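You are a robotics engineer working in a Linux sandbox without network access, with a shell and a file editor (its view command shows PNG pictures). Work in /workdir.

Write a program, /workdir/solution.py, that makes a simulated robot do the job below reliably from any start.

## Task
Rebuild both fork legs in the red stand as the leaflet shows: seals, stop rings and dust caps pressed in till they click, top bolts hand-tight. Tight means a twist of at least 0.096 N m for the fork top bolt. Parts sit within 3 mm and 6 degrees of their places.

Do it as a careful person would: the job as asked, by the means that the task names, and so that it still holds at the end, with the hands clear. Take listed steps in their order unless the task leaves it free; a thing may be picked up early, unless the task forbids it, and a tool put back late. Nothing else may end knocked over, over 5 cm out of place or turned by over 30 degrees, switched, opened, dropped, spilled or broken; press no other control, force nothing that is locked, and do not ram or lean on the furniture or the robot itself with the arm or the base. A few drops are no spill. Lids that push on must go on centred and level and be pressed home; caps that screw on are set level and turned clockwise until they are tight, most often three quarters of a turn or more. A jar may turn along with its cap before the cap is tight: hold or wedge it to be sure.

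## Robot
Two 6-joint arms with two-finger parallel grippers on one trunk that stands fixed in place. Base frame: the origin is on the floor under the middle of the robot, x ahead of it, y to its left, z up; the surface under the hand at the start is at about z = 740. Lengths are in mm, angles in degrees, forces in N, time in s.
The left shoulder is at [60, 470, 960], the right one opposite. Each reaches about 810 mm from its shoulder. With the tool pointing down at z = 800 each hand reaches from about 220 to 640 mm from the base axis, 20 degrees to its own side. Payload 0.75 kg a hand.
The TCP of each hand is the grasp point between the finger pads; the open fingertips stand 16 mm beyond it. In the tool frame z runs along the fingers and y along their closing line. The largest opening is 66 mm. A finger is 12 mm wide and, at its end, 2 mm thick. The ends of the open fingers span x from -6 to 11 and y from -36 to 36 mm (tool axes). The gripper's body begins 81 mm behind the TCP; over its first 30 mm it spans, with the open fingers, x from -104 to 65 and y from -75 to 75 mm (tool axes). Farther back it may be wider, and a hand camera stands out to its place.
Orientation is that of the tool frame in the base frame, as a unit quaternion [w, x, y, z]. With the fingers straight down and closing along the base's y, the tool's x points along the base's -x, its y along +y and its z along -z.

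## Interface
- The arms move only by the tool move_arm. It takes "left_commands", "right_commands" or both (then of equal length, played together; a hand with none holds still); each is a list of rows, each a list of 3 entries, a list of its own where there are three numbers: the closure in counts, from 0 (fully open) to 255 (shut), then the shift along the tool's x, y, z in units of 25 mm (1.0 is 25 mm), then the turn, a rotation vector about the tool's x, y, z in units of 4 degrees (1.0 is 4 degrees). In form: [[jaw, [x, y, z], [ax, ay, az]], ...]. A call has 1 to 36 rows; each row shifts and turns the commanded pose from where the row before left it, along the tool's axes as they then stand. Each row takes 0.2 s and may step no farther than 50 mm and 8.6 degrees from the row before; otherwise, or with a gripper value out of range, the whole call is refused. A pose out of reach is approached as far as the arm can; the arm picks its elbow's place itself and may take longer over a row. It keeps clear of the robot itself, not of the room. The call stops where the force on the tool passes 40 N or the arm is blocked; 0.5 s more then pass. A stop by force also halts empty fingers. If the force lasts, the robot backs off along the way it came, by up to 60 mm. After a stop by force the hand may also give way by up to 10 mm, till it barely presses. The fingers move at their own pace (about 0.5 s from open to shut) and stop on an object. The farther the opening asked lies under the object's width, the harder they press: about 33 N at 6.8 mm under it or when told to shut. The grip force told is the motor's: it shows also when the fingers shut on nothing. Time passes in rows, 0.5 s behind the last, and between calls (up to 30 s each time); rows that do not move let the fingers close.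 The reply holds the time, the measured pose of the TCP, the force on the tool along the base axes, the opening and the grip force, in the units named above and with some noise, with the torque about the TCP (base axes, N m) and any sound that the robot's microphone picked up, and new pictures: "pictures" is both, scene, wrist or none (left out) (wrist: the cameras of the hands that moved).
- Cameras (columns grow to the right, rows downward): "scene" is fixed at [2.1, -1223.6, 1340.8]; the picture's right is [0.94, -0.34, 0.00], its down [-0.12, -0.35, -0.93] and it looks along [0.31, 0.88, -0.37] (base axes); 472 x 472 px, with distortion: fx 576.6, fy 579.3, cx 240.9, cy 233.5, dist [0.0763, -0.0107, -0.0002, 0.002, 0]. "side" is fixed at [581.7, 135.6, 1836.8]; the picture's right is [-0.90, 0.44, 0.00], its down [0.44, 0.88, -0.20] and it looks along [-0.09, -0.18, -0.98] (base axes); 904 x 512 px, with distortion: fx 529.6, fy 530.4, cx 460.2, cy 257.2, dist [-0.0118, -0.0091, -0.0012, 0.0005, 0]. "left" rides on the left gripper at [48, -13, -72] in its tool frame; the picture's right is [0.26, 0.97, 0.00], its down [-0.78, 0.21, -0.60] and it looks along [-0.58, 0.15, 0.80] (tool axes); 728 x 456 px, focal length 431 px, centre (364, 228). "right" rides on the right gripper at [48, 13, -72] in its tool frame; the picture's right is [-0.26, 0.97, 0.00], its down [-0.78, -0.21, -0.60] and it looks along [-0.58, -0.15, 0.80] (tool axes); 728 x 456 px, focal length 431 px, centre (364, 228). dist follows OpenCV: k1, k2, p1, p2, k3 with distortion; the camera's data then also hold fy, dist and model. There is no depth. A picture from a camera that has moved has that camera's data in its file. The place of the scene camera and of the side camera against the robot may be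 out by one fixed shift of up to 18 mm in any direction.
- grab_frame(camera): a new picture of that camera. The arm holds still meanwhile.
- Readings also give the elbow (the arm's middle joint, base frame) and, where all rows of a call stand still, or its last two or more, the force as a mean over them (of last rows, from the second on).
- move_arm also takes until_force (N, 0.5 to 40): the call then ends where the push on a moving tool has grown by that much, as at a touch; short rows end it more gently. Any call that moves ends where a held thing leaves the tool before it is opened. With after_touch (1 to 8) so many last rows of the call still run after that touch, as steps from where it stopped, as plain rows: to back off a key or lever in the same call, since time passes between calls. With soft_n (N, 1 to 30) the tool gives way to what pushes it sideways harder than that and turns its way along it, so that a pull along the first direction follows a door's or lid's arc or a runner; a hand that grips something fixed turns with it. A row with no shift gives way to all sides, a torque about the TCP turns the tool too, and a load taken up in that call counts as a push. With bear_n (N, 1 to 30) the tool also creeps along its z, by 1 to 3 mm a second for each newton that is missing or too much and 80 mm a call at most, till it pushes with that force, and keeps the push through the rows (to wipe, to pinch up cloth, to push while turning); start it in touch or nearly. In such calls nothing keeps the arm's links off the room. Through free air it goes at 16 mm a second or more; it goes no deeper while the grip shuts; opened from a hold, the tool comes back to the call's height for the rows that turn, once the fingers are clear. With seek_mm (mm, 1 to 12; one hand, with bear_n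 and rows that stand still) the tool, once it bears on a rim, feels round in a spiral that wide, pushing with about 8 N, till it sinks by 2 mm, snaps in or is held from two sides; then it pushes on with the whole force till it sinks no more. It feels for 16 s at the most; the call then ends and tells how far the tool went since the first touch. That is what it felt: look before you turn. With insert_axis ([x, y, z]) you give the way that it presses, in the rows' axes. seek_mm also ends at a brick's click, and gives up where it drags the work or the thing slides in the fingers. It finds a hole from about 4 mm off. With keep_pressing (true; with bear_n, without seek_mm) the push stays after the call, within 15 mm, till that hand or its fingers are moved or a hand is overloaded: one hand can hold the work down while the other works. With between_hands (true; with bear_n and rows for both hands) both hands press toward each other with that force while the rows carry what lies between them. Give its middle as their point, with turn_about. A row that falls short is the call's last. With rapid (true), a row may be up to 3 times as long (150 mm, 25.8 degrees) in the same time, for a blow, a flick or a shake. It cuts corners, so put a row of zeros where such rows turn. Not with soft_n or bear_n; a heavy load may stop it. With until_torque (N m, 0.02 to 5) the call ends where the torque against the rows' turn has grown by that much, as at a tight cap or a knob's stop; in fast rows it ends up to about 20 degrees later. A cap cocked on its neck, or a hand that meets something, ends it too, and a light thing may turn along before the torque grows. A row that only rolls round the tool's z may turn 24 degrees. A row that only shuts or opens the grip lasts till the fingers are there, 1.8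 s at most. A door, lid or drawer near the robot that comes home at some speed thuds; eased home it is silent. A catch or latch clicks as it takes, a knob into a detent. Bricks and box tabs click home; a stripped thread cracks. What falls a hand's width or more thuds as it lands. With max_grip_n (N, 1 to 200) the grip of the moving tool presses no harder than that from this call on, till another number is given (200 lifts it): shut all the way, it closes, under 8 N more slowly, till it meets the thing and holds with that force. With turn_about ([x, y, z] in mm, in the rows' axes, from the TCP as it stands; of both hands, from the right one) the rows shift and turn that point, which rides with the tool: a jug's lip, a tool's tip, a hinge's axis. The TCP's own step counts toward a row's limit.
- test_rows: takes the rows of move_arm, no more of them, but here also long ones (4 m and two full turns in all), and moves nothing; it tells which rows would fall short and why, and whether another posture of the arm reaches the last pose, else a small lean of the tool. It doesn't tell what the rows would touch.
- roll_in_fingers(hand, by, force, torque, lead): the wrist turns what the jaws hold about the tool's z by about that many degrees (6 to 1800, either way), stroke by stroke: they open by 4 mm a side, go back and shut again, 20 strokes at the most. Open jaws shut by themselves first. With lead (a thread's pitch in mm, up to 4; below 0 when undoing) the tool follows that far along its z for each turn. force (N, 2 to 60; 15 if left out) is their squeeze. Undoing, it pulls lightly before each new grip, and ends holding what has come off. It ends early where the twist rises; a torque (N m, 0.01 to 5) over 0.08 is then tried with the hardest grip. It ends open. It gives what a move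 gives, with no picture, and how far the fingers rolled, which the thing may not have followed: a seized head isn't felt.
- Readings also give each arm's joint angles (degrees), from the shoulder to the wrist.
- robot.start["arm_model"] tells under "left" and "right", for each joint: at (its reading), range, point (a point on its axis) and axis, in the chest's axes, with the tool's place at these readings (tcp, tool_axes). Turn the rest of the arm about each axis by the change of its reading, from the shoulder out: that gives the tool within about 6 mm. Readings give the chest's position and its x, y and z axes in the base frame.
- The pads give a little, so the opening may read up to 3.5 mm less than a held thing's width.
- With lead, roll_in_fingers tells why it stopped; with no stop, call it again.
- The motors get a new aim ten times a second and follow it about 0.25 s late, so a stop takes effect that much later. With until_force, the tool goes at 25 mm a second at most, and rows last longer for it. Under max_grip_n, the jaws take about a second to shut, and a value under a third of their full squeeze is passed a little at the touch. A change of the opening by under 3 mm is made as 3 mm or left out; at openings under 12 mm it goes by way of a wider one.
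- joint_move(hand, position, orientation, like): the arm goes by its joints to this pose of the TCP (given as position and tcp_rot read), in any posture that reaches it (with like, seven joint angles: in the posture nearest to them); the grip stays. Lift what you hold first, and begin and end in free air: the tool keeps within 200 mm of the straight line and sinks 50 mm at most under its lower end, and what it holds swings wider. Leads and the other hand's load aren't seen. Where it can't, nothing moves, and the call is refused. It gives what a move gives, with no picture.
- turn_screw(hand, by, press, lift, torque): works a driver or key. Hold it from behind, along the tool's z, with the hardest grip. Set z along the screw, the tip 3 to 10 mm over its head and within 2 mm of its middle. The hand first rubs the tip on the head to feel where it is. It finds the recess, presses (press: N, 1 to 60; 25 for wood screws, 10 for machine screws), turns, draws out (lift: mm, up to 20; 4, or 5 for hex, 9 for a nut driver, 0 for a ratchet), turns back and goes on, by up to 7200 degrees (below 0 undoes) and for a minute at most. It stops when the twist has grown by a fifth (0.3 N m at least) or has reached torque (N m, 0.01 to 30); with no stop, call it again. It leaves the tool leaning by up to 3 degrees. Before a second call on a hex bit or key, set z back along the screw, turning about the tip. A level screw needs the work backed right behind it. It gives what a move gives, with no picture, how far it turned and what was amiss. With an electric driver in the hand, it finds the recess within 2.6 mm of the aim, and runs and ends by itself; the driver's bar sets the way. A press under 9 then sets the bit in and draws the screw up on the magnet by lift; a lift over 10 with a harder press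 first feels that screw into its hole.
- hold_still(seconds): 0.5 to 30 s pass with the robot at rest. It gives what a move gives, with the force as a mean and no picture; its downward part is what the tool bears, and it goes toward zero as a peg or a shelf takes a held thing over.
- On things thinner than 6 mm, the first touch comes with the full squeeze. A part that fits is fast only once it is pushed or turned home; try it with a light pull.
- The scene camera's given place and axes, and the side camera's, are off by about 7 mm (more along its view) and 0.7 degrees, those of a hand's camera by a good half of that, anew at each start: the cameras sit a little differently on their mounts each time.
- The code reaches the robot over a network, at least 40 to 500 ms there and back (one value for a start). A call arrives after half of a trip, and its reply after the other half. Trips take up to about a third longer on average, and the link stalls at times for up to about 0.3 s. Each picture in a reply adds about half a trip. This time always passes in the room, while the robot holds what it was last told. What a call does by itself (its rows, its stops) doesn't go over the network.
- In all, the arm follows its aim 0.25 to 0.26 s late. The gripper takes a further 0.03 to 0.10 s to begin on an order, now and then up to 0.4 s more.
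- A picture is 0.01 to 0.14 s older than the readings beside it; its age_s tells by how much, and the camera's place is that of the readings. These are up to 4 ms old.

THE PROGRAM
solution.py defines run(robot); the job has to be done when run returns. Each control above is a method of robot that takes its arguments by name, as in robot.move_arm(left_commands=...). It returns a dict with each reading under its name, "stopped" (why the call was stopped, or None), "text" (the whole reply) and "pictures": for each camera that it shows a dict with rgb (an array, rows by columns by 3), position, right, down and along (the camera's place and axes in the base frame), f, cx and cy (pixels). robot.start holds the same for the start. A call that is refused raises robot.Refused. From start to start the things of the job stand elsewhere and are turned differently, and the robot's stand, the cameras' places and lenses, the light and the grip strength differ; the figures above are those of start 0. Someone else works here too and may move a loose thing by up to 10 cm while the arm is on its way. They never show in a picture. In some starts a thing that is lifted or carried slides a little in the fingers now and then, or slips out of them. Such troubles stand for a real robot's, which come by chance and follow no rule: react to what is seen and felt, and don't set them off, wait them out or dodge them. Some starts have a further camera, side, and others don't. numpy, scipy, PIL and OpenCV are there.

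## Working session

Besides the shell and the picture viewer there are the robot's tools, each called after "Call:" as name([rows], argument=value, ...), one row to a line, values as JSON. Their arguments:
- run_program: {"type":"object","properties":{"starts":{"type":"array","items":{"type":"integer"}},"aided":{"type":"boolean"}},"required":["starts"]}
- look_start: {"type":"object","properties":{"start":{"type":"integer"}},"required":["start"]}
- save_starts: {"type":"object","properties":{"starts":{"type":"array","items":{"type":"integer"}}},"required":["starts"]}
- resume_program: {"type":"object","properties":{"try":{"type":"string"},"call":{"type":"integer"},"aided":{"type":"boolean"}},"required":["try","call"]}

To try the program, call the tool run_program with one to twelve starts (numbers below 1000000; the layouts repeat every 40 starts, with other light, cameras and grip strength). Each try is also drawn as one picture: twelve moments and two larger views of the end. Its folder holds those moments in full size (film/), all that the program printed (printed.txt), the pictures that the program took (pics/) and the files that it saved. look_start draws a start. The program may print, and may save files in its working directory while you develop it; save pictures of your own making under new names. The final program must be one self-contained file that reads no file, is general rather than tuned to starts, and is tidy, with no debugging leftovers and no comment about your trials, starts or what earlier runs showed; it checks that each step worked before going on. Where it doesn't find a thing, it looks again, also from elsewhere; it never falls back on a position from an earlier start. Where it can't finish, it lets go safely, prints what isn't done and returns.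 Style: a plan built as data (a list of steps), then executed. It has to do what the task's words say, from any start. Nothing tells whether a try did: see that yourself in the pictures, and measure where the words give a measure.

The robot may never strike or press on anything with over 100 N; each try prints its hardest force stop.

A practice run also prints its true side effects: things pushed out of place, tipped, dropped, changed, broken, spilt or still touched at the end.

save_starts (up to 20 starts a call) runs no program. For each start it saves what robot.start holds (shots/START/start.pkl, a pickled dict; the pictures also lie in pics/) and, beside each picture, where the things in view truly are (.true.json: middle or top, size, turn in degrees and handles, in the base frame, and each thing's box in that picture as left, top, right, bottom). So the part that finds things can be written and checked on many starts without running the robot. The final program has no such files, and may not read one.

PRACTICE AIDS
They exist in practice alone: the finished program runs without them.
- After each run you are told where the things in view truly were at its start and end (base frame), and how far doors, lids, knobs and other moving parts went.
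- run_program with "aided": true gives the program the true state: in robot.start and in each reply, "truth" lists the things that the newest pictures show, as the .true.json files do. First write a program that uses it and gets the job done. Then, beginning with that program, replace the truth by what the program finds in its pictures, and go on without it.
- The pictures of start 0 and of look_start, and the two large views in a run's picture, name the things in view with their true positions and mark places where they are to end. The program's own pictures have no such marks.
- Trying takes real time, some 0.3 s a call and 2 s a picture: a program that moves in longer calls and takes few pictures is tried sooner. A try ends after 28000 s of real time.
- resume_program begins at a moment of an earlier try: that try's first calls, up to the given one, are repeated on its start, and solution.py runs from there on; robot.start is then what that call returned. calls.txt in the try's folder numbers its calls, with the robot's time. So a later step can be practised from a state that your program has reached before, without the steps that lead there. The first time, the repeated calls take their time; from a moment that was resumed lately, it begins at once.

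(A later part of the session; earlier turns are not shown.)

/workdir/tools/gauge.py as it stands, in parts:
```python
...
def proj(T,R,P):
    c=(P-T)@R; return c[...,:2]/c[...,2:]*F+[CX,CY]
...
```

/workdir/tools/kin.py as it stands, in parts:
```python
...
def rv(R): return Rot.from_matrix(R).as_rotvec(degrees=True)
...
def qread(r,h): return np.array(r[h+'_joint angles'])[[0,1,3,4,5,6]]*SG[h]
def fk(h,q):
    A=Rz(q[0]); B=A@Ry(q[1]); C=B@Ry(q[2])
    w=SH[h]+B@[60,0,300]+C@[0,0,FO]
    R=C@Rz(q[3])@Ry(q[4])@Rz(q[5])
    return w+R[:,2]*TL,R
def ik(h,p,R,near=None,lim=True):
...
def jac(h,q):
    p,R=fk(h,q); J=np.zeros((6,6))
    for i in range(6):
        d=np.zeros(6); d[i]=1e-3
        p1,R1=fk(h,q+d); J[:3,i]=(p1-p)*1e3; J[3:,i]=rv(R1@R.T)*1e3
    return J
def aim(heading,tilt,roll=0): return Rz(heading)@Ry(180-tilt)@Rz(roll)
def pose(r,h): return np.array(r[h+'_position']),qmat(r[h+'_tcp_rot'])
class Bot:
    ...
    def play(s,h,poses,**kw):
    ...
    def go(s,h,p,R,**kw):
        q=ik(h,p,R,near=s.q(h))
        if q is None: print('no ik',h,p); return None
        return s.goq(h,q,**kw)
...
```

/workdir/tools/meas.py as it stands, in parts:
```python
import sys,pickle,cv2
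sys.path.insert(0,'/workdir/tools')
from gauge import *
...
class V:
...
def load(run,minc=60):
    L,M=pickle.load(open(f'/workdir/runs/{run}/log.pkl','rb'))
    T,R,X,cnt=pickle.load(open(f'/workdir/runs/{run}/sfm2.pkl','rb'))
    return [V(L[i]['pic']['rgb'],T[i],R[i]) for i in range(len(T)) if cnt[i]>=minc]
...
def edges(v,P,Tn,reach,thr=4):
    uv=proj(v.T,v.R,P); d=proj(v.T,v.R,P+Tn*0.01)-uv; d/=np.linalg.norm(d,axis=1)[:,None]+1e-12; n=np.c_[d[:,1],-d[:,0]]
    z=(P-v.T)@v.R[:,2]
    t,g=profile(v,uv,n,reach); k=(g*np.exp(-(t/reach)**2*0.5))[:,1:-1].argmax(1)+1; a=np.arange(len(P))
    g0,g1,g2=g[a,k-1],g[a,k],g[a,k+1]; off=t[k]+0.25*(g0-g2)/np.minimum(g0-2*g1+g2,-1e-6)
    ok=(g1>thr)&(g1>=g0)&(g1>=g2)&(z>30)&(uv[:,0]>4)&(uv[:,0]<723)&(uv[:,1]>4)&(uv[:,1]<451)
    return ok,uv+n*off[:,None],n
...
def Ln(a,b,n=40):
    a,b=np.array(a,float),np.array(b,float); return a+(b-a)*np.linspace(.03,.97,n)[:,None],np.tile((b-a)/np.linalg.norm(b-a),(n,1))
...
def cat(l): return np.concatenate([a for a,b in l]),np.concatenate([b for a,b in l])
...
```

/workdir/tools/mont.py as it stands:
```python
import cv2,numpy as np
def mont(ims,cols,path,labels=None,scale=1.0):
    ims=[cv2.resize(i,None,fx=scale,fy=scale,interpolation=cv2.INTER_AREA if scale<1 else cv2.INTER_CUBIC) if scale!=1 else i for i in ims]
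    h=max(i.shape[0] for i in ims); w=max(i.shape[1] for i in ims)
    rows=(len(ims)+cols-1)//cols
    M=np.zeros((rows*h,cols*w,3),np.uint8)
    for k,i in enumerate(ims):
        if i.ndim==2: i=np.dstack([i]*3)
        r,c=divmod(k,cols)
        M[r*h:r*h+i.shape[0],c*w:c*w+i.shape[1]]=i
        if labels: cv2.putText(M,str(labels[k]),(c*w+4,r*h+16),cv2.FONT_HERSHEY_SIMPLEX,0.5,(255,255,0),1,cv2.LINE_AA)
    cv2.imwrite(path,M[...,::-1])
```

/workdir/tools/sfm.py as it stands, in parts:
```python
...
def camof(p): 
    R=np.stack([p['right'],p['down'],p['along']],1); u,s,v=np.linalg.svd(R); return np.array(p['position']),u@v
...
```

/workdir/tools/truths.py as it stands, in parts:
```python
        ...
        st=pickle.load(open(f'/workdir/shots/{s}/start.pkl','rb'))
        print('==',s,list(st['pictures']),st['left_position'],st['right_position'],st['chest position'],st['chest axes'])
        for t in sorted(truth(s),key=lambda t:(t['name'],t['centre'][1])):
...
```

View /workdir/view/a.png

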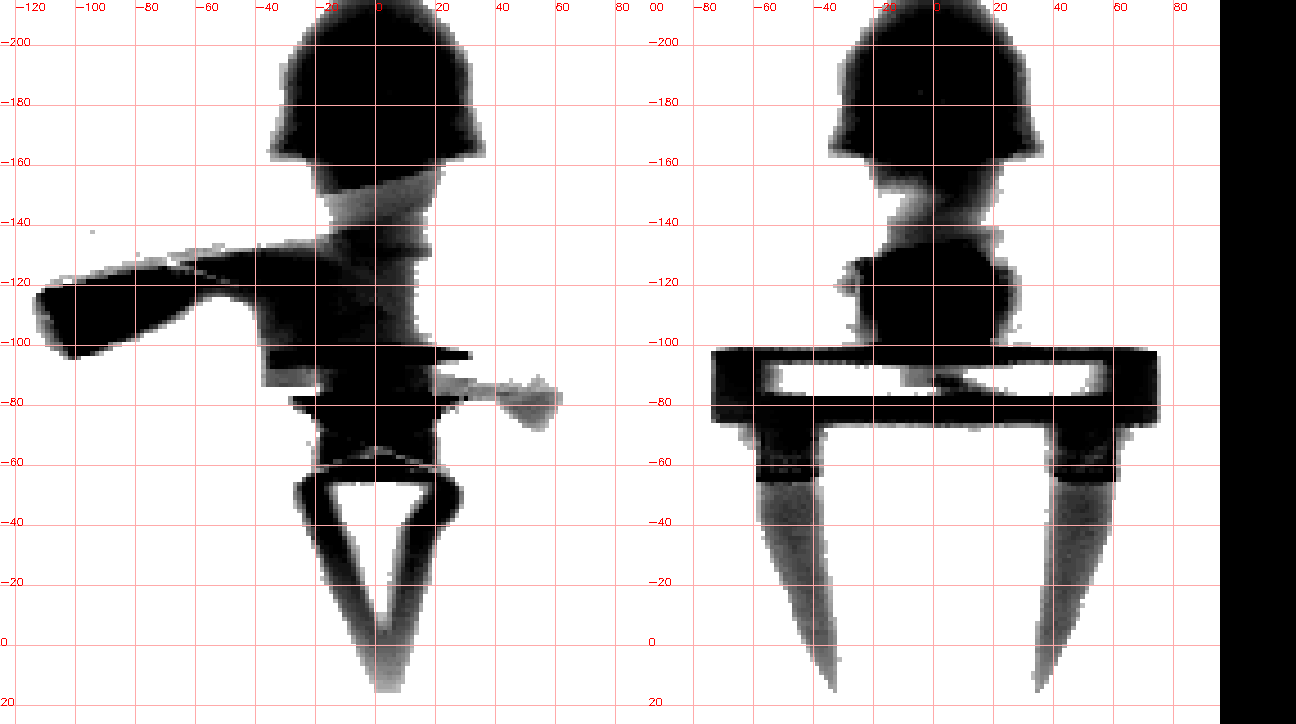

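View /workdir/view/b.png

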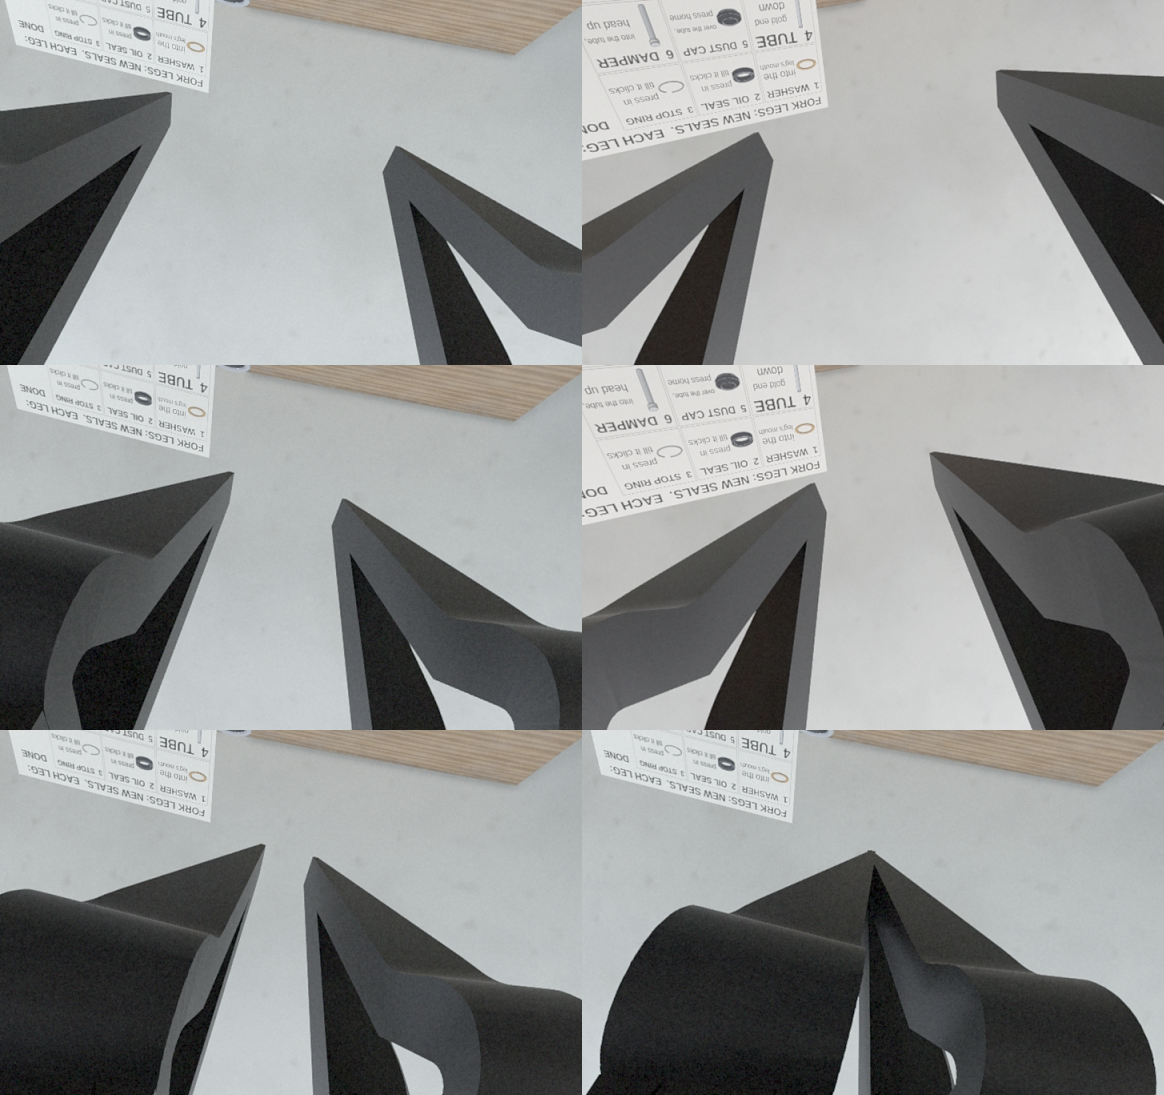

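```bash
cd /workdir; cat > /tmp/fing.py <<'E'
import sys,pickle,cv2
sys.path.insert(0,'/workdir/tools')
from meas import *
CM={'left':(np.array([48.3,-12.7,-72.6]),np.array([[0.256, -0.7757, -0.5768], [0.9667, 0.2054, 0.1529], [0, -0.5967, 0.8024]])),'right':(np.array([48.3,12.7,-72.6]),np.array([[-0.256, -0.7757, -0.5768], [0.9667, -0.2054, -0.1529], [0, -0.5967, 0.8024]]))}
cal={(0,'left'):([2.23,.38,-1.63],[.53,1.12,-.68]),(0,'right'):([-3.4,-1.12,1.72],[-.17,-.62,.96]),(42,'left'):([-1.34,-1.38,-.08],[.27,-1.12,1.42]),(42,'right'):([2.81,3.52,-6.59],[0,1.1,-1.09])}
keys=list(cal); Vs=[]
for s in (0,42):
    L,M=pickle.load(open(f'runs/005_start{s}/log.pkl','rb'))
    for h in SH:
        o=[]
        for l in L:
            if l['cam']!=h: continue
            p,R=pose(l['r'],h); t0,r0=camof(l['pic']); o.append(R.T@(t0-p))
            if l['tag']=='fing':
                v=V(l['pic']['rgb'],None,None); v.k=keys.index((s,h)); v.h=h; v.gap=l['r'][h+'_finger_gap']; Vs.append(v)
        print(s,h,np.mean(o[:8],0),np.std(o[:8],0))
def setcam(x,v):
    c=x[20+6*v.k:26+6*v.k]; v.T=CM[v.h][0]+c[:3]; v.R=CM[v.h][1]@rm(c[3:])
def model(x,v):
    A=[x[0],x[1],x[2]];B=[x[3],x[1],x[2]];Bo=[x[3],x[1]+x[4],x[2]];Cc=[x[5],x[6],-30];D=[x[7],x[8],-20]
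    out=[]
    for s in(1,-1):
        f=lambda p:np.array([p[0],s*(p[1]+v.gap/2),p[2]])
        out+=[Ln(f(A),f(Cc),20),Ln(f(A),f(B),8),Ln(f(Bo),f(D),20)]
    return cat(out)
x=np.r_[-1,0.3,16,8,1.5,-18.5,3,15.5,17,np.zeros(11),np.concatenate([np.r_[cal[k]] for k in keys])]; x0=x.copy()
w=np.r_[np.full(20,0.2),np.tile([2,2,2,3,3,3],4)]; w[2]=5
for reach in (25,18,12,8,5,3,2,2):
    O=[]
    for v in Vs:
        if v.gap<20: continue
        setcam(x,v); v.im=np.minimum(v.im,130).clip(60); ok,uv,n=edges(v,*model(x,v),reach,15); O.append((v,ok,uv[ok],n[ok]))
    def res(y):
        o=[(y-x0)*w]
        for v,ok,uv,n in O:
            setcam(y,v); o.append(((proj(v.T,v.R,model(y,v)[0][ok])-uv)*n).sum(1))
        return np.concatenate(o)
    f=least_squares(res,x,loss='soft_l1',f_scale=max(reach/5,.4),max_nfev=6); x=f.x
print(x[:9],np.median(np.abs(f.fun)),len(f.fun)); print(x[20:].reshape(4,6)); print((x-x0)[20:].reshape(4,6))
ims=[]
for v in [Vs[i] for i in (0,3,5,27)]:
    setcam(x,v); im=(255*(v.rgb/255.)**.6).astype(np.uint8).copy()
    for u in proj(v.T,v.R,model(x,v)[0]): cv2.circle(im,tuple(np.round(u).astype(int)),1,(255,0,0),-1)
    a=np.radians(np.arange(0,360,20))
    for s in (1,-1):
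        for y in (4,27):
            for u in proj(v.T,v.R,np.c_[17+11*np.cos(a),0*a+s*(v.gap/2+y),-50+11*np.sin(a)]): cv2.circle(im,tuple(np.round(u).astype(int)),1,(0,255,0),-1)
    ims.append(im)
mont(ims,2,'view/a.png',scale=.9)
E
OMP_NUM_THREADS=1 timeout 300 python3 /tmp/fing.py
```

```text
0 left [ 47.76 -11.98 -72.41] [0.13 0.13 0.1 ]
0 right [ 48.48  12.27 -72.85] [0.28 0.08 0.11]
42 left [ 48.41 -12.6  -73.51] [0.11 0.25 0.16]
42 right [ 48.04  12.5  -71.69] [0.1  0.17 0.23]
[ -1.27  -0.07  15.84   8.49   2.21 -17.77   4.56  15.7   17.74] 0.10051856224089047 2229
[[ 2.51  1.13 -1.55  0.58  0.44  0.49]
 [-2.82 -1.67  1.7  -0.23 -0.29  0.27]
 [-2.16 -2.95  0.69  0.4  -0.02  0.15]
 [ 2.5   4.66 -5.93  0.1   0.15  0.16]]
[[ 0.28  0.75  0.08  0.05 -0.68  1.17]
 [ 0.58 -0.55 -0.02 -0.06  0.33 -0.69]
 [-0.82 -1.57  0.77  0.13  1.1  -1.27]
 [-0.31  1.14  0.66  0.1  -0.95  1.25]]
```

View /workdir/view/a.png

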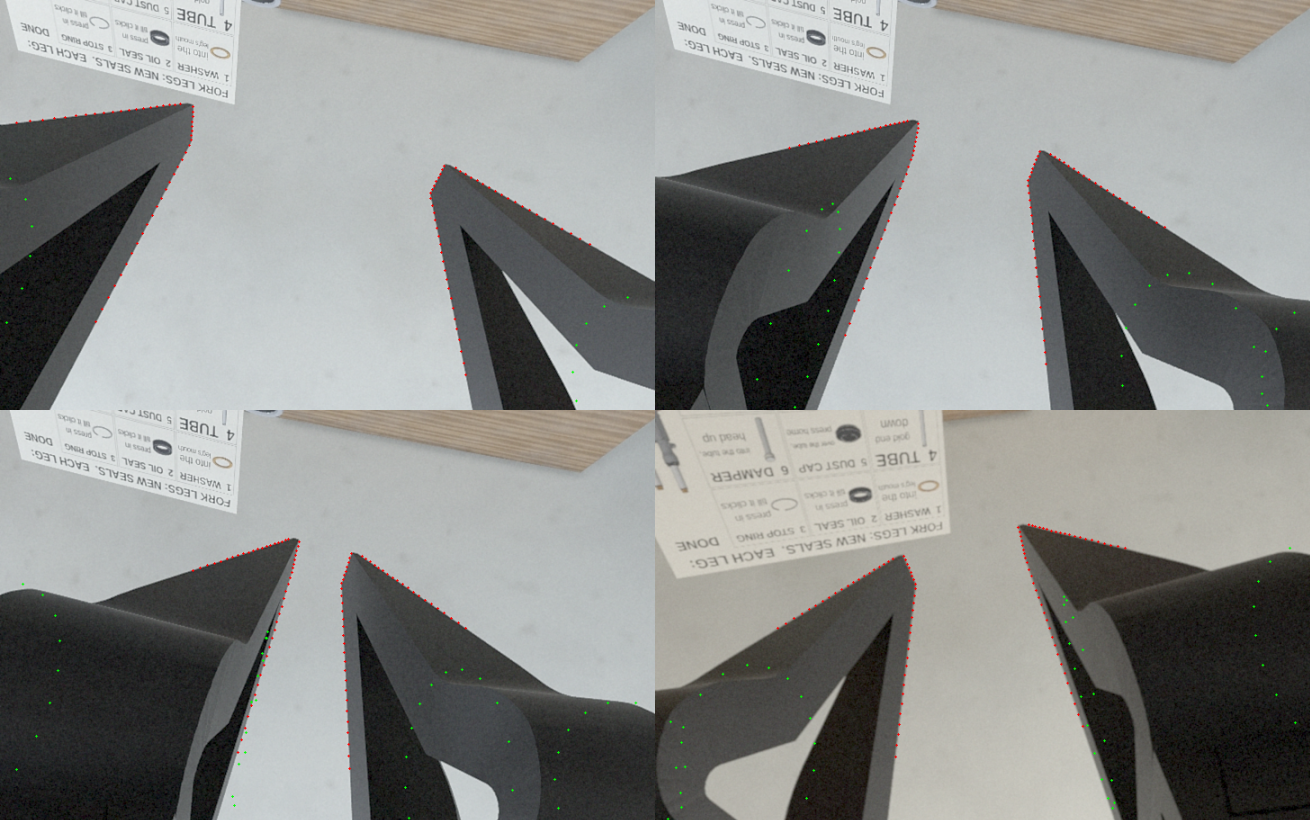

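```bash
cd /workdir
cat > /tmp/c.py <<'E'
import sys,pickle,cv2
sys.path.insert(0,'/workdir/tools')
from meas import *
CM={'left':(np.array([48.3,-12.7,-72.6]),np.array([[0.256, -0.7757, -0.5768], [0.9667, 0.2054, 0.1529], [0, -0.5967, 0.8024]])),'right':(np.array([48.3,12.7,-72.6]),np.array([[-0.256, -0.7757, -0.5768], [0.9667, -0.2054, -0.1529], [0, -0.5967, 0.8024]]))}
for run in ('004_start0','004_start42','005_start0','005_start42'):
    L,M=pickle.load(open(f'runs/{run}/log.pkl','rb'))
    for h in SH:
        A=[];b=[];e=[];dr=[]
        for l in L:
            if l['cam']!=h: continue
            p,R=pose(l['r'],h); t0,r0=camof(l['pic']); Rc=r0@CM[h][1].T; pc=t0-Rc@CM[h][0]
            A.append(np.c_[np.eye(3),R]); b.append(pc-p); e.append(np.r_[fk(h,qread(l['r'],h))[0]-pc,fk(h,qread(l['r'],h))[0]-p]); dr.append(rv(Rc@R.T))
        b=np.array(b); x=np.linalg.lstsq(np.concatenate(A),b.ravel(),rcond=0.02)[0]
        print(run,h,'cam-read',b.mean(0),b.std(0),'| fit',x,(np.concatenate(A)@x-b.ravel()).reshape(-1,3).std(0),'\n     fk-cam, fk-read',np.mean(e,0),np.std(e,0),'rot',np.mean(dr,0),np.std(dr,0))
E
OMP_NUM_THREADS=1 timeout 300 python3 /tmp/c.py
```

```text
004_start0 left cam-read [0.62 0.6  0.3 ] [0.24 0.23 0.17] | fit [ 0.62  0.7   0.51 -0.03 -0.16  0.26] [0.19 0.18 0.18] 
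     fk-cam, fk-read [-0.34 -0.84 -0.32  0.28 -0.23 -0.02] [0.34 0.27 0.35 0.29 0.17 0.37] rot [ 0.03 -0.   -0.03] [0.04 0.04 0.05]
004_start0 right cam-read [-0.17 -0.63 -0.26] [0.14 0.17 0.16] | fit [-0.21 -0.67 -0.13 -0.01  0.03  0.15] [0.13 0.17 0.16] 
     fk-cam, fk-read [ 0.4   0.86  0.13  0.23  0.23 -0.13] [0.21 0.27 0.43 0.22 0.24 0.36] rot [ 0.04 -0.01 -0.02] [0.04 0.06 0.06]
004_start42 left cam-read [-0.72  0.41  0.31] [0.2  0.19 0.14] | fit [-0.74  0.45  0.45  0.08 -0.05  0.18] [0.16 0.19 0.13] 
     fk-cam, fk-read [ 1.02 -0.73 -0.26  0.3  -0.31  0.05] [0.27 0.26 0.37 0.24 0.25 0.36] rot [ 0.03 -0.08  0.02] [0.05 0.04 0.05]
004_start42 right cam-read [ 0.87  0.11 -0.15] [0.14 0.2  0.15] | fit [ 0.87  0.09 -0.1  -0.02  0.1   0.04] [0.14 0.17 0.15] 
     fk-cam, fk-read [-0.65  0.16  0.19  0.22  0.27  0.05] [0.28 0.26 0.28 0.27 0.24 0.31] rot [ 0.04 -0.07  0.05] [0.05 0.04 0.05]
005_start0 left cam-read [0.53 0.52 0.27] [0.12 0.17 0.16] | fit [ 0.61  0.57  0.28 -0.02 -0.09  0.05] [0.11 0.17 0.16] 
     fk-cam, fk-read [-0.24 -0.71 -0.2   0.29 -0.2   0.07] [0.29 0.18 0.21 0.24 0.19 0.2 ] rot [ 0.04 -0.02 -0.04] [0.05 0.04 0.05]
005_start0 right cam-read [-0.24 -0.66 -0.25] [0.25 0.23 0.22] | fit [-0.28 -0.7  -0.02 -0.02  0.11  0.26] [0.23 0.22 0.2 ] 
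     fk-cam, fk-read [ 0.3   1.06  0.15  0.07  0.4  -0.11] [0.34 0.26 0.29 0.26 0.25 0.3 ] rot [ 0.02 -0.01 -0.02] [0.06 0.07 0.17]
005_start42 left cam-read [-0.75  0.48  0.46] [0.19 0.19 0.09] | fit [-0.37  0.24  0.23  0.01  0.1  -0.49] [0.2  0.19 0.09] 
     fk-cam, fk-read [ 0.74 -0.77 -0.33 -0.01 -0.29  0.13] [0.2  0.23 0.2  0.26 0.23 0.14] rot [ 0.02 -0.07  0.06] [0.03 0.04 0.05]
005_start42 right cam-read [ 0.9   0.24 -0.09] [0.19 0.13 0.15] | fit [ 0.45  0.12 -0.05 -0.19 -0.04  0.42] [0.19 0.13 0.15] 
     fk-cam, fk-read [-0.83  0.2   0.1   0.06  0.43  0.01] [0.15 0.22 0.33 0.15 0.19 0.33] rot [ 0.06 -0.07  0.08] [0.02 0.04 0.04]
```

```bash
cd /workdir
cat >> tools/kin.py <<'E'
def qfine(r,h):
    q=qread(r,h); p,R=pose(r,h); p0,R0=fk(h,q); J=jac(h,q)
    w=np.r_[[1/.08]*3,[1/.05]*3]
    A=np.r_[J*w[:,None],np.eye(6)/.05]; b=np.r_[np.r_[p-p0,rv(R@R0.T)]*w,np.zeros(6)]
    return q+np.linalg.lstsq(A,b,rcond=None)[0]
E
cat > solution.py <<'E'
import sys,pickle
sys.path.insert(0,'/workdir/tools')
from kin import *
def run(robot):
    b=Bot(robot); out=[]
    b.go('right',[300,-300,1080],aim(0,0))
    h='left'
    b.go(h,[400,200,1080],aim(-20,45,180)); b.go(h,[500,130,1020],aim(-20,45,180))
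    q0=ik(h,*b.cmd[h],near=b.q(h)); s=np.array([.5,1,-.7,.5,.5,.5])
    def step(v,n=1):
        b.play(h,[fk(h,q0+v*s)]*n); out.append((b.r['time_s'],q0+v*s,qfine(b.r,h),b.r[h+'_contact_force'],b.r[h+'_position']))
    for k in range(3): step(0)
    for v in np.r_[np.arange(.2,4.1,.2),np.arange(3.8,-1,-.2)]: step(v)
    for k in range(3): step(v,10)
    for v in (3,3,3,3.05,3.1,3.15,3.2,3.25,3.3,3.35,3.4,0,0,0,-.1,-.2,1,1,2,2,2.5,2.5,0,1.5,0.5,1): step(v)
    pickle.dump((out,q0,s),open('log.pkl','wb'))
E
```

```text
(no output)
```

Call:
run_program(starts=[0])

```text
start 0: the program ran to its end; ended at 103 s after 79 calls; force stops 0; side effects: none; picture: runs/006_start0/film.png
truly, at the start (base frame, mm): backing washer middle [327.0, 135.0, 764.0], turned -90.0 degrees; chrome fork tube middle [564.0, 225.0, 768.0], turned 0.0 degrees; damper rod middle [394.0, 180.0, 761.0], turned 0.0 degrees; short fork spring middle [504.0, 200.0, 764.0], turned 0.0 degrees; spring spacer middle [312.0, 63.0, 762.0], turned -65.0 degrees; backing washer middle [327.0, -135.0, 764.0], turned -90.0 degrees; chrome fork tube middle [564.0, -225.0, 768.0], turned -180.0 degrees; damper rod middle [394.0, -180.0, 761.0], turned 180.0 degrees; short fork spring middle [504.0, -200.0, 764.0], turned 180.0 degrees; spring spacer middle [389.0, -430.0, 753.0], turned 122.0 degrees; fork oil seal middle [499.0, 313.0, 754.0], turned -107.0 degrees; wire stop ring middle [327.0, 270.0, 764.0], turned -90.0 degrees; fork dust cap middle [281.0, 209.0, 754.0], turned 61.0 degrees; fork top bolt middle [442.0, 270.0, 761.0], turned -159.0 degrees; fork oil seal middle [277.0, -294.0, 750.0], turned -59.0 degrees; wire stop ring middle [327.0, -270.0, 764.0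], turned -90.0 degrees
truly, at the end (base frame, mm): backing washer middle [327.0, 135.0, 764.0], turned -90.0 degrees; chrome fork tube middle [564.0, 225.0, 768.0], turned 0.0 degrees; damper rod middle [394.0, 180.0, 761.0], turned 0.0 degrees; short fork spring middle [504.0, 200.0, 764.0], turned 0.0 degrees; spring spacer middle [312.0, 63.0, 762.0], turned -65.0 degrees; backing washer middle [327.0, -135.0, 764.0], turned -90.0 degrees; chrome fork tube middle [564.0, -225.0, 768.0], turned -180.0 degrees; damper rod middle [394.0, -180.0, 761.0], turned 180.0 degrees; short fork spring middle [504.0, -200.0, 764.0], turned 180.0 degrees; spring spacer middle [389.0, -430.0, 753.0], turned 122.0 degrees; fork oil seal middle [499.0, 313.0, 754.0], turned -107.0 degrees; wire stop ring middle [327.0, 270.0, 764.0], turned -90.0 degrees; fork dust cap middle [281.0, 209.0, 754.0], turned 61.0 degrees; fork top bolt middle [442.0, 270.0, 761.0], turned -159.0 degrees; fork oil seal middle [277.0, -294.0, 750.0], turned -59.0 degrees; wire stop ring middle [327.0, -270.0, 764.0], turned -90.0 degrees
```

```bash
cd /workdir; python3 - <<'E'
import sys,pickle
sys.path.insert(0,'tools')
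from kin import *
out,q0,s=pickle.load(open('runs/006_start0/log.pkl','rb'))
print(q0)
for t,qc,q,f,p in out: print('%5.1f %5.2f'%(t,(qc-q0)[1]),' '.join('%5.2f'%x for x in (q-q0)/s),'|',p,f)
E
```

```text
[-43.51  14.47  89.87  28.27  36.55 139.54]
 10.8  0.00 -0.29 -0.96 -1.51 -0.90  0.27 -0.64 | [494.7, 132.2, 1020.9] [-10.4, 8.0, -0.4]
 12.0  0.00 -0.26 -0.95 -1.46 -0.92  0.16 -0.63 | [494.9, 132.1, 1021.1] [-9.4, 6.9, -0.9]
 13.2  0.00 -0.25 -0.94 -1.40 -0.92  0.14 -0.62 | [495.1, 132.0, 1021.3] [-8.0, 7.1, -0.1]
 14.4  0.20 -0.26 -0.73 -1.12 -0.80  0.20 -0.54 | [495.8, 131.4, 1020.7] [-11.1, 10.5, -3.2]
 15.5  0.40  0.04 -0.58 -0.87 -0.82  0.27 -0.17 | [497.2, 132.1, 1020.5] [-11.5, 10.7, -2.1]
 16.7  0.60  0.40 -0.41 -0.75 -0.76  0.24  0.29 | [498.7, 133.1, 1019.5] [-8.7, 7.9, -0.6]
 17.9  0.80  0.47 -0.16 -0.55 -0.53  0.17  0.55 | [499.7, 132.9, 1018.3] [-12.5, 10.4, -1.7]
 19.0  1.00  0.93  0.16 -0.23 -0.55  0.22  0.96 | [501.9, 133.9, 1016.9] [-10.2, 9.4, -3.0]
 20.1  1.20  1.28  0.43  0.12 -0.43  0.35  1.42 | [503.8, 134.7, 1015.9] [-9.7, 8.8, -2.8]
 21.3  1.40  1.34  0.44  0.16 -0.19  0.36  1.51 | [504.2, 135.0, 1016.1] [-9.4, 7.3, -1.0]
 22.4  1.60  1.50  0.85  0.92 -0.17  1.62  2.63 | [505.8, 135.7, 1014.9] [-11.1, 9.9, -2.8]
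 23.5  1.80  1.59  1.18  1.10  1.04  1.87  1.33 | [507.4, 136.6, 1013.0] [-10.3, 11.7, -3.0]
 24.7  2.00  1.62  1.38  1.35  1.29  1.89  1.50 | [508.3, 136.3, 1012.4] [-10.6, 10.4, -3.2]
 25.9  2.20  2.00  1.46  1.33  1.48  1.90  1.58 | [509.5, 138.0, 1011.6] [-8.5, 7.2, 0.1]
 27.0  2.40  2.19  1.80  1.89  1.19  2.35  2.68 | [511.0, 137.9, 1010.6] [-11.6, 10.6, -4.4]
 28.1  2.60  2.48  1.97  2.17  0.95  2.72  3.02 | [512.1, 138.8, 1010.0] [-8.6, 5.9, -0.8]
 29.4  2.80  2.59  2.05  2.21  1.80  2.69  3.06 | [513.2, 139.6, 1009.8] [-4.3, 4.5, 1.7]
 30.5  3.00  2.81  2.27  2.33  1.46  2.98  4.16 | [513.8, 140.3, 1007.9] [-11.9, 8.8, -3.5]
 31.6  3.20  2.83  2.46  2.36  2.33  3.16  3.23 | [514.6, 141.0, 1006.5] [-11.8, 10.6, -2.6]
 32.7  3.40  3.15  2.60  2.48  2.39  3.15  3.24 | [515.9, 142.0, 1005.7] [-11.3, 9.9, -1.6]
 33.9  3.60  3.31  2.68  2.53  2.43  3.16  3.66 | [516.5, 142.5, 1005.2] [-12.0, 10.5, -2.0]
 35.1  3.80  3.70  2.78  2.69  2.47  3.58  4.17 | [517.8, 144.4, 1004.7] [-8.8, 9.4, -2.4]
 36.2  4.00  3.68  2.94  2.81  3.18  3.77  3.44 | [518.5, 144.7, 1004.0] [-7.7, 5.0, 0.9]
 37.4  3.80  3.71  3.01  2.86  3.18  3.77  3.44 | [518.7, 144.7, 1003.5] [-10.3, 9.6, -2.6]
 38.6  3.60  3.73  3.04  2.94  3.02  3.78  3.50 | [518.8, 144.5, 1003.6] [-6.6, 5.9, -0.8]
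 39.7  3.40  3.69  3.05  3.00  3.03  3.86  3.49 | [518.8, 144.4, 1003.7] [-4.9, 6.3, -1.9]
 40.9  3.20  3.44  3.06  2.98  2.23  3.98  3.35 | [517.4, 143.1, 1003.0] [-3.8, 3.5, -1.1]
 42.0  3.00  3.42  3.06  3.01  2.02  3.83  3.64 | [517.3, 142.6, 1003.1] [-0.1, 0.7, 1.2]
 43.1  2.80  3.18  3.05  3.00  2.00  3.77  3.08 | [516.6, 141.6, 1003.2] [2.3, -2.3, -0.5]
 44.3  2.60  3.05  3.08  2.97  1.18  3.41  3.49 | [515.8, 140.1, 1002.7] [7.9, -8.0, 2.3]
 45.4  2.40  2.96  3.06  2.93  0.98  3.38  3.50 | [515.3, 139.7, 1002.6] [7.1, -5.8, 1.6]
 46.6  2.20  2.65  3.03  2.32  1.62  2.94  1.73 | [513.9, 139.4, 1000.5] [10.7, -9.7, 2.0]
 47.8  2.00  2.50  2.99  2.16  1.07  2.77  2.13 | [512.8, 138.5, 1000.0] [7.8, -7.9, -0.8]
 48.9  1.80  2.21  2.97  1.74  1.22  2.23  1.74 | [511.5, 137.5, 998.6] [14.3, -11.8, 0.6]
 50.0  1.60  1.84  2.91  1.55  1.60  1.98  1.32 | [510.4, 136.3, 998.6] [12.8, -10.5, -0.9]
 51.2  1.40  1.72  2.66  1.32  1.49  1.92  0.56 | [509.4, 136.2, 999.9] [13.6, -11.9, 0.0]
 52.3  1.20  1.65  2.48  1.15  0.66  1.65  0.72 | [508.3, 135.5, 1000.6] [13.3, -12.7, 0.1]
 53.5  1.00  1.41  2.35  1.03  0.44  1.50  0.88 | [507.2, 134.5, 1001.3] [9.9, -8.9, -2.3]
 54.6  0.80  1.22  2.13  1.06 -0.70  1.46  1.24 | [505.8, 133.1, 1003.2] [11.9, -11.5, 0.6]
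 55.7  0.60  1.21  2.10  1.04 -0.83  1.47  1.29 | [505.6, 133.0, 1003.3] [8.0, -7.3, -1.2]
 56.9  0.40  0.84  1.99  0.99 -0.83  1.36  1.32 | [504.4, 131.6, 1004.1] [9.1, -7.6, -3.8]
 58.0  0.20  0.77  1.76  0.89 -0.99  1.41  0.86 | [503.7, 131.6, 1005.8] [11.0, -10.1, -1.0]
 59.1 -0.00  0.67  1.42  0.59 -2.01  0.62  1.34 | [502.3, 130.3, 1007.8] [12.8, -11.3, 0.2]
 60.3 -0.20  0.48  1.26  0.39 -1.99  0.64  1.27 | [501.2, 130.1, 1008.3] [11.4, -10.3, 0.0]
 61.5 -0.40  0.28  0.97  0.09 -1.96  0.47  0.28 | [500.0, 129.8, 1009.7] [13.9, -11.8, 1.1]
 62.6 -0.60 -0.31  0.80 -0.14 -1.83  0.37 -0.37 | [497.8, 128.0, 1010.4] [13.4, -12.5, 1.5]
 63.8 -0.80 -0.52  0.66 -0.37 -1.82  0.02 -0.16 | [496.8, 127.3, 1010.9] [10.6, -8.0, -0.4]
 66.8 -0.80 -0.59  0.56 -0.49 -1.79  0.00 -0.09 | [496.3, 127.3, 1011.2] [10.8, -10.4, -1.5]
 69.7 -0.80 -0.63  0.50 -0.55 -1.79 -0.03 -0.10 | [496.1, 127.2, 1011.6] [9.2, -7.4, -2.0]
 72.7 -0.80 -0.69  0.42 -0.58 -1.78  0.03 -0.11 | [495.8, 127.2, 1012.1] [7.4, -7.0, -2.0]
 73.8  3.00  2.53  2.32  2.19  1.62  2.95  2.52 | [512.9, 139.5, 1006.8] [-11.1, 10.2, -2.8]
 75.0  3.00  2.66  2.45  2.46  1.58  3.01  2.69 | [513.8, 139.5, 1006.8] [-10.5, 10.0, -2.3]
 76.1  3.00  2.69  2.48  2.55  1.58  3.04  2.72 | [514.1, 139.5, 1007.0] [-10.0, 9.6, -2.4]
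 77.3  3.05  2.84  2.51  2.57  1.68  2.98  2.98 | [514.7, 140.0, 1006.9] [-9.0, 7.4, -1.5]
 78.5  3.10  2.86  2.54  2.66  1.69  3.01  2.90 | [514.9, 140.0, 1007.0] [-8.4, 7.9, -0.3]
 79.7  3.15  2.89  2.56  2.72  1.72  3.11  2.94 | [515.1, 140.1, 1007.1] [-7.6, 6.3, -1.1]
 80.8  3.20  3.20  2.55  2.76  1.64  3.10  3.50 | [516.0, 141.2, 1007.3] [-8.5, 7.2, -1.7]
 82.0  3.25  3.20  2.57  2.80  1.67  3.16  3.43 | [516.1, 141.2, 1007.3] [-4.0, 1.6, 2.5]
 83.2  3.30  3.22  2.57  2.75  2.25  2.98  3.48 | [516.6, 141.5, 1007.5] [-3.6, 1.3, 3.3]
 84.4  3.35  3.22  2.59  2.76  2.27  3.08  3.50 | [516.6, 141.6, 1007.3] [-3.2, 2.7, 3.1]
 85.5  3.40  3.24  2.60  2.77  2.27  3.06  3.50 | [516.7, 141.6, 1007.2] [-3.4, 1.9, 1.6]
 86.7  0.00  0.79  1.00 -0.26 -1.02 -0.06  0.92 | [501.8, 132.2, 1008.6] [13.3, -11.9, 0.4]
 87.9  0.00  0.41  0.83 -0.44 -1.45  0.60  0.83 | [499.5, 131.9, 1008.5] [5.3, -4.0, -4.4]
 89.0  0.00  0.40  0.81 -0.43 -1.45  0.59  0.84 | [499.5, 131.8, 1008.8] [4.4, -3.6, -4.8]
 90.1 -0.10  0.44  0.77 -0.38 -1.44  0.62  0.87 | [499.7, 131.9, 1009.4] [4.6, -3.6, -5.6]
 91.3 -0.20  0.22  0.75 -0.39 -1.40  0.29  0.05 | [499.2, 130.7, 1009.8] [10.7, -10.3, 0.8]
 92.6  1.00  0.85  0.73 -0.01  0.02  0.53  1.15 | [502.7, 133.6, 1012.4] [-8.4, 6.9, -4.3]
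 93.8  1.00  1.04  0.74  0.20 -0.14  0.66  1.34 | [503.5, 134.0, 1013.2] [-5.5, 4.2, -3.0]
 94.9  2.00  1.90  1.05  0.72  0.84  1.15  1.51 | [507.7, 137.5, 1012.9] [-11.7, 10.8, -3.7]
 96.1  2.00  1.94  1.14  0.78  1.14  1.13  1.44 | [508.2, 137.6, 1012.5] [-9.8, 8.4, -1.6]
 97.3  2.50  2.36  1.65  1.53  0.72  2.17  3.05 | [510.4, 138.8, 1010.2] [-11.0, 10.6, -4.0]
 98.5  2.50  2.38  1.67  1.61  0.80  2.21  3.08 | [510.7, 138.8, 1010.4] [-10.7, 9.5, -3.1]
 99.7  0.00  0.82  1.44  0.37 -1.60  0.59  1.27 | [502.6, 131.5, 1006.7] [12.7, -12.1, 0.1]
101.0  1.50  1.43  1.37  0.77 -0.02  1.21  1.60 | [506.0, 134.9, 1009.6] [-6.9, 6.9, -5.5]
102.1  0.50  1.36  1.36  0.56 -0.85  0.73  1.59 | [505.0, 133.9, 1008.6] [10.4, -9.3, 2.1]
103.3  1.00  1.32  1.35  0.51 -0.16  0.63  0.94 | [505.3, 134.1, 1008.9] [2.6, -1.5, -1.2]
```

```bash
cd /workdir; cat > solution.py <<'E'
import sys,pickle
sys.path.insert(0,'/workdir/tools')
from kin import *
D=np.array([.3,1.05,.55,.45,.35,.45])
def run(robot):
    b=Bot(robot); out=[]; rng=np.random.default_rng(1)
    b.go('right',[300,-300,1080],aim(0,0))
    h='left'; x=robot.start['left_position'][0]
    mode={279.9:0,317.0:1,325.7:2}[min((279.9,317.0,325.7),key=lambda v:abs(v-x))]
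    b.go(h,[400,200,1080],aim(-20,45,180))
    for base,R in (([500,130,1020],aim(-20,45,180)),([680,130,1010],aim(-10,55,180)),([330,250,830],aim(-20,40,180))):
      b.go(h,[base[0]-30,base[1]+30,base[2]+30],R)
      for k in range(7):
        p=np.array(base)+rng.uniform(-10,10,3); qt=ik(h,p,R,near=b.q(h)); errs=[]
        bias=np.zeros(6); edge={1:D.copy(),-1:-D}
        for it in range(4):
            q=qfine(b.r,h); e=qt-q
            if mode==0:
                qc=ik(h,*b.cmd[h],near=q,lim=False); s=np.sign(e)
                if it==0: qn=qt+s*D*0.8
                else: qn=np.where(np.abs(e)<[.02,.02,.04,.12,.08,.15],(qc+q)/2,np.where(s==last,qc+e,qt+s*D*0.75))
                last=np.where(np.abs(e)<[.02,.02,.04,.12,.08,.15],0,s)
                b.play(h,[fk(h,qn)]*(2 if it==0 else 1))
            else:
                if it: bias+=e*0.8
                sg=np.array([1,1,-1,1,1,-1])
                amps=np.linspace(1.7,.9,10) if mode==1 else np.repeat(np.linspace(1.4,.7,6),2)
                sign=(-1)**np.arange(10) if mode==1 else np.repeat((-1)**np.arange(6),2)
                b.play(h,[fk(h,qt+bias)]+[fk(h,qt+bias+a*s*D*sg) for a,s in zip(amps,sign)]+[fk(h,qt+bias)])
            errs.append(np.r_[np.array(b.r[h+'_position'])-p,qfine(b.r,h)-qt,np.linalg.norm(b.r[h+'_contact_force'])])
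        out.append(errs)
    pickle.dump(np.array(out),open('log.pkl','wb'))
E
```

```text
(no output)
```

Call:
run_program(starts=[0,2,3])

```text
start 0: the program crashed; ended at 10 s after 4 calls; force stops 0; side effects: none; picture: runs/007_start0/film.png
truly, at the start (base frame, mm): backing washer middle [327.0, 135.0, 764.0], turned -90.0 degrees; chrome fork tube middle [564.0, 225.0, 768.0], turned 0.0 degrees; damper rod middle [394.0, 180.0, 761.0], turned 0.0 degrees; short fork spring middle [504.0, 200.0, 764.0], turned 0.0 degrees; spring spacer middle [312.0, 63.0, 762.0], turned -65.0 degrees; backing washer middle [327.0, -135.0, 764.0], turned -90.0 degrees; chrome fork tube middle [564.0, -225.0, 768.0], turned -180.0 degrees; damper rod middle [394.0, -180.0, 761.0], turned 180.0 degrees; short fork spring middle [504.0, -200.0, 764.0], turned 180.0 degrees; spring spacer middle [389.0, -430.0, 753.0], turned 122.0 degrees; fork oil seal middle [499.0, 313.0, 754.0], turned -107.0 degrees; wire stop ring middle [327.0, 270.0, 764.0], turned -90.0 degrees; fork dust cap middle [281.0, 209.0, 754.0], turned 61.0 degrees; fork top bolt middle [442.0, 270.0, 761.0], turned -159.0 degrees; fork oil seal middle [277.0, -294.0, 750.0], turned -59.0 degrees; wire stop ring middle [327.0, -270.0, 764.0], turned -90.0 degrees
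truly, at the end (base frame, mm): backing washer middle [327.0, 135.0, 764.0], turned -90.0 degrees; chrome fork tube middle [564.0, 225.0, 768.0], turned 0.0 degrees; damper rod middle [394.0, 180.0, 761.0], turned 0.0 degrees; short fork spring middle [504.0, 200.0, 764.0], turned 0.0 degrees; spring spacer middle [312.0, 63.0, 762.0], turned -65.0 degrees; backing washer middle [327.0, -135.0, 764.0], turned -90.0 degrees; chrome fork tube middle [564.0, -225.0, 768.0], turned -180.0 degrees; damper rod middle [394.0, -180.0, 761.0], turned 180.0 degrees; short fork spring middle [504.0, -200.0, 764.0], turned 180.0 degrees; spring spacer middle [389.0, -430.0, 753.0], turned 122.0 degrees; fork oil seal middle [499.0, 313.0, 754.0], turned -107.0 degrees; wire stop ring middle [327.0, 270.0, 764.0], turned -90.0 degrees; fork dust cap middle [281.0, 209.0, 754.0], turned 61.0 degrees; fork top bolt middle [442.0, 270.0, 761.0], turned -159.0 degrees; fork oil seal middle [277.0, -294.0, 750.0], turned -59.0 degrees; wire stop ring middle [327.0, -270.0, 764.0], turned -90.0 degrees
Traceback (most recent call last):
  File "solution.py", line 23, in run
    b.play(h,[fk(h,qn)]*(2 if it==0 else 1))
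    ~~~~~~^^^^^^^^^^^^^^^^^^^^^^^^^^^^^^^^^^
  File "/workdir/tools/kin.py", line 55, in play
    s.r=s.robot.move_arm(**{h+'_commands':rows[i:i+36]},**kw)
        ~~~~~~~~~~~~~~~~^^^^^^^^^^^^^^^^^^^^^^^^^^^^^^^^^^^^^
Refused: row 1 steps farther than a row can; nothing moved

start 2: the program crashed; ended at 9 s after 4 calls; force stops 0; side effects: none; picture: runs/007_start2/film.png
truly, at the start (base frame, mm): backing washer middle [327.0, 135.0, 764.0], turned -90.0 degrees; chrome fork tube middle [564.0, 225.0, 768.0], turned 0.0 degrees; damper rod middle [394.0, 180.0, 761.0], turned 0.0 degrees; short fork spring middle [504.0, 200.0, 764.0], turned 0.0 degrees; spring spacer middle [346.0, 68.0, 762.0], turned -89.0 degrees; backing washer middle [327.0, -135.0, 764.0], turned -90.0 degrees; chrome fork tube middle [564.0, -225.0, 768.0], turned -180.0 degrees; damper rod middle [394.0, -180.0, 761.0], turned 180.0 degrees; short fork spring middle [504.0, -200.0, 764.0], turned -180.0 degrees; spring spacer middle [514.0, -321.0, 762.0], turned 5.0 degrees; fork oil seal middle [417.0, 296.0, 754.0], turned -80.0 degrees; wire stop ring middle [327.0, 270.0, 764.0], turned -90.0 degrees; fork dust cap middle [327.0, 335.0, 757.0], turned -90.0 degrees; fork top bolt middle [438.0, 200.0, 761.0], turned -39.0 degrees; fork oil seal middle [427.0, -273.0, 754.0], turned 113.0 degrees; wire stop ring middle [327.0, -270.0, 764.0], turned -90.0 degrees
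truly, at the end (base frame, mm): backing washer middle [327.0, 135.0, 764.0], turned -90.0 degrees; chrome fork tube middle [564.0, 225.0, 768.0], turned 0.0 degrees; damper rod middle [394.0, 180.0, 761.0], turned 0.0 degrees; short fork spring middle [504.0, 200.0, 764.0], turned 0.0 degrees; spring spacer middle [346.0, 68.0, 762.0], turned -89.0 degrees; backing washer middle [327.0, -135.0, 764.0], turned -90.0 degrees; chrome fork tube middle [564.0, -225.0, 768.0], turned -180.0 degrees; damper rod middle [394.0, -180.0, 761.0], turned 180.0 degrees; short fork spring middle [504.0, -200.0, 764.0], turned -180.0 degrees; spring spacer middle [514.0, -321.0, 762.0], turned 5.0 degrees; fork oil seal middle [417.0, 296.0, 754.0], turned -80.0 degrees; wire stop ring middle [327.0, 270.0, 764.0], turned -90.0 degrees; fork dust cap middle [327.0, 335.0, 757.0], turned -90.0 degrees; fork top bolt middle [438.0, 200.0, 761.0], turned -39.0 degrees; fork oil seal middle [427.0, -273.0, 754.0], turned 113.0 degrees; wire stop ring middle [327.0, -270.0, 764.0], turned -90.0 degrees
Traceback (most recent call last):
  File "solution.py", line 29, in run
    b.play(h,[fk(h,qt+bias)]+[fk(h,qt+bias+a*s*D*sg) for a,s in zip(amps,sign)]+[fk(h,qt+bias)])
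    ~~~~~~^^^^^^^^^^^^^^^^^^^^^^^^^^^^^^^^^^^^^^^^^^^^^^^^^^^^^^^^^^^^^^^^^^^^^^^^^^^^^^^^^^^^^^
  File "/workdir/tools/kin.py", line 55, in play
    s.r=s.robot.move_arm(**{h+'_commands':rows[i:i+36]},**kw)
        ~~~~~~~~~~~~~~~~^^^^^^^^^^^^^^^^^^^^^^^^^^^^^^^^^^^^^
Refused: row 1 steps farther than a row can; nothing moved

start 3: the program crashed; ended at 10 s after 4 calls; force stops 0; side effects: none; picture: runs/007_start3/film.png
truly, at the start (base frame, mm): backing washer middle [327.0, 135.0, 764.0], turned -90.0 degrees; chrome fork tube middle [564.0, 225.0, 768.0], turned 0.0 degrees; damper rod middle [394.0, 180.0, 761.0], turned 0.0 degrees; short fork spring middle [504.0, 200.0, 764.0], turned 0.0 degrees; spring spacer middle [466.0, 234.0, 762.0], turned 117.0 degrees; backing washer middle [327.0, -135.0, 764.0], turned -90.0 degrees; chrome fork tube middle [564.0, -225.0, 768.0], turned -180.0 degrees; damper rod middle [394.0, -180.0, 761.0], turned 180.0 degrees; short fork spring middle [504.0, -200.0, 764.0], turned 180.0 degrees; spring spacer middle [438.0, -262.0, 762.0], turned 146.0 degrees; fork oil seal middle [323.0, -90.0, 754.0], turned -45.0 degrees; wire stop ring middle [327.0, 270.0, 764.0], turned -90.0 degrees; fork dust cap middle [338.0, 65.0, 757.0], turned 22.0 degrees; fork top bolt middle [633.0, -24.0, 753.0], turned 93.0 degrees; fork oil seal middle [337.0, -177.0, 754.0], turned -84.0 degrees; wire stop ring middle [327.0, -270.0, 764.0], turned -90.0 degrees
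truly, at the end (base frame, mm): backing washer middle [327.0, 135.0, 764.0], turned -90.0 degrees; chrome fork tube middle [564.0, 225.0, 768.0], turned 0.0 degrees; damper rod middle [394.0, 180.0, 761.0], turned 0.0 degrees; short fork spring middle [504.0, 200.0, 764.0], turned 0.0 degrees; spring spacer middle [466.0, 234.0, 762.0], turned 117.0 degrees; backing washer middle [327.0, -135.0, 764.0], turned -90.0 degrees; chrome fork tube middle [564.0, -225.0, 768.0], turned -180.0 degrees; damper rod middle [394.0, -180.0, 761.0], turned 180.0 degrees; short fork spring middle [504.0, -200.0, 764.0], turned 180.0 degrees; spring spacer middle [438.0, -262.0, 762.0], turned 146.0 degrees; fork oil seal middle [323.0, -90.0, 754.0], turned -45.0 degrees; wire stop ring middle [327.0, 270.0, 764.0], turned -90.0 degrees; fork dust cap middle [338.0, 65.0, 757.0], turned 22.0 degrees; fork top bolt middle [633.0, -24.0, 753.0], turned 93.0 degrees; fork oil seal middle [337.0, -177.0, 754.0], turned -84.0 degrees; wire stop ring middle [327.0, -270.0, 764.0], turned -90.0 degrees
Traceback (most recent call last):
  File "solution.py", line 29, in run
    b.play(h,[fk(h,qt+bias)]+[fk(h,qt+bias+a*s*D*sg) for a,s in zip(amps,sign)]+[fk(h,qt+bias)])
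    ~~~~~~^^^^^^^^^^^^^^^^^^^^^^^^^^^^^^^^^^^^^^^^^^^^^^^^^^^^^^^^^^^^^^^^^^^^^^^^^^^^^^^^^^^^^^
  File "/workdir/tools/kin.py", line 55, in play
    s.r=s.robot.move_arm(**{h+'_commands':rows[i:i+36]},**kw)
        ~~~~~~~~~~~~~~~~^^^^^^^^^^^^^^^^^^^^^^^^^^^^^^^^^^^^^
Refused: row 1 steps farther than a row can; nothing moved
```

```bash
cd /workdir; python3 - <<'E'
import sys,pickle
sys.path.insert(0,'tools')
from kin import *
for s in (0,2,3):
    o=pickle.load(open(f'runs/007_start{s}/log.pkl','rb')).reshape(3,7,4,10); print('start',s)
    for g in range(3):
        for it in range(4): print(g,it,'mean',o[g,:,it,:9].mean(0),'std',o[g,:,it,:9].std(0),'F %.0f'%o[g,:,it,9].max())
E
```

```text
Traceback (most recent call last):
  File "<stdin>", line 5, in <module>
FileNotFoundError: [Errno 2] No such file or directory: 'runs/007_start0/log.pkl'
```

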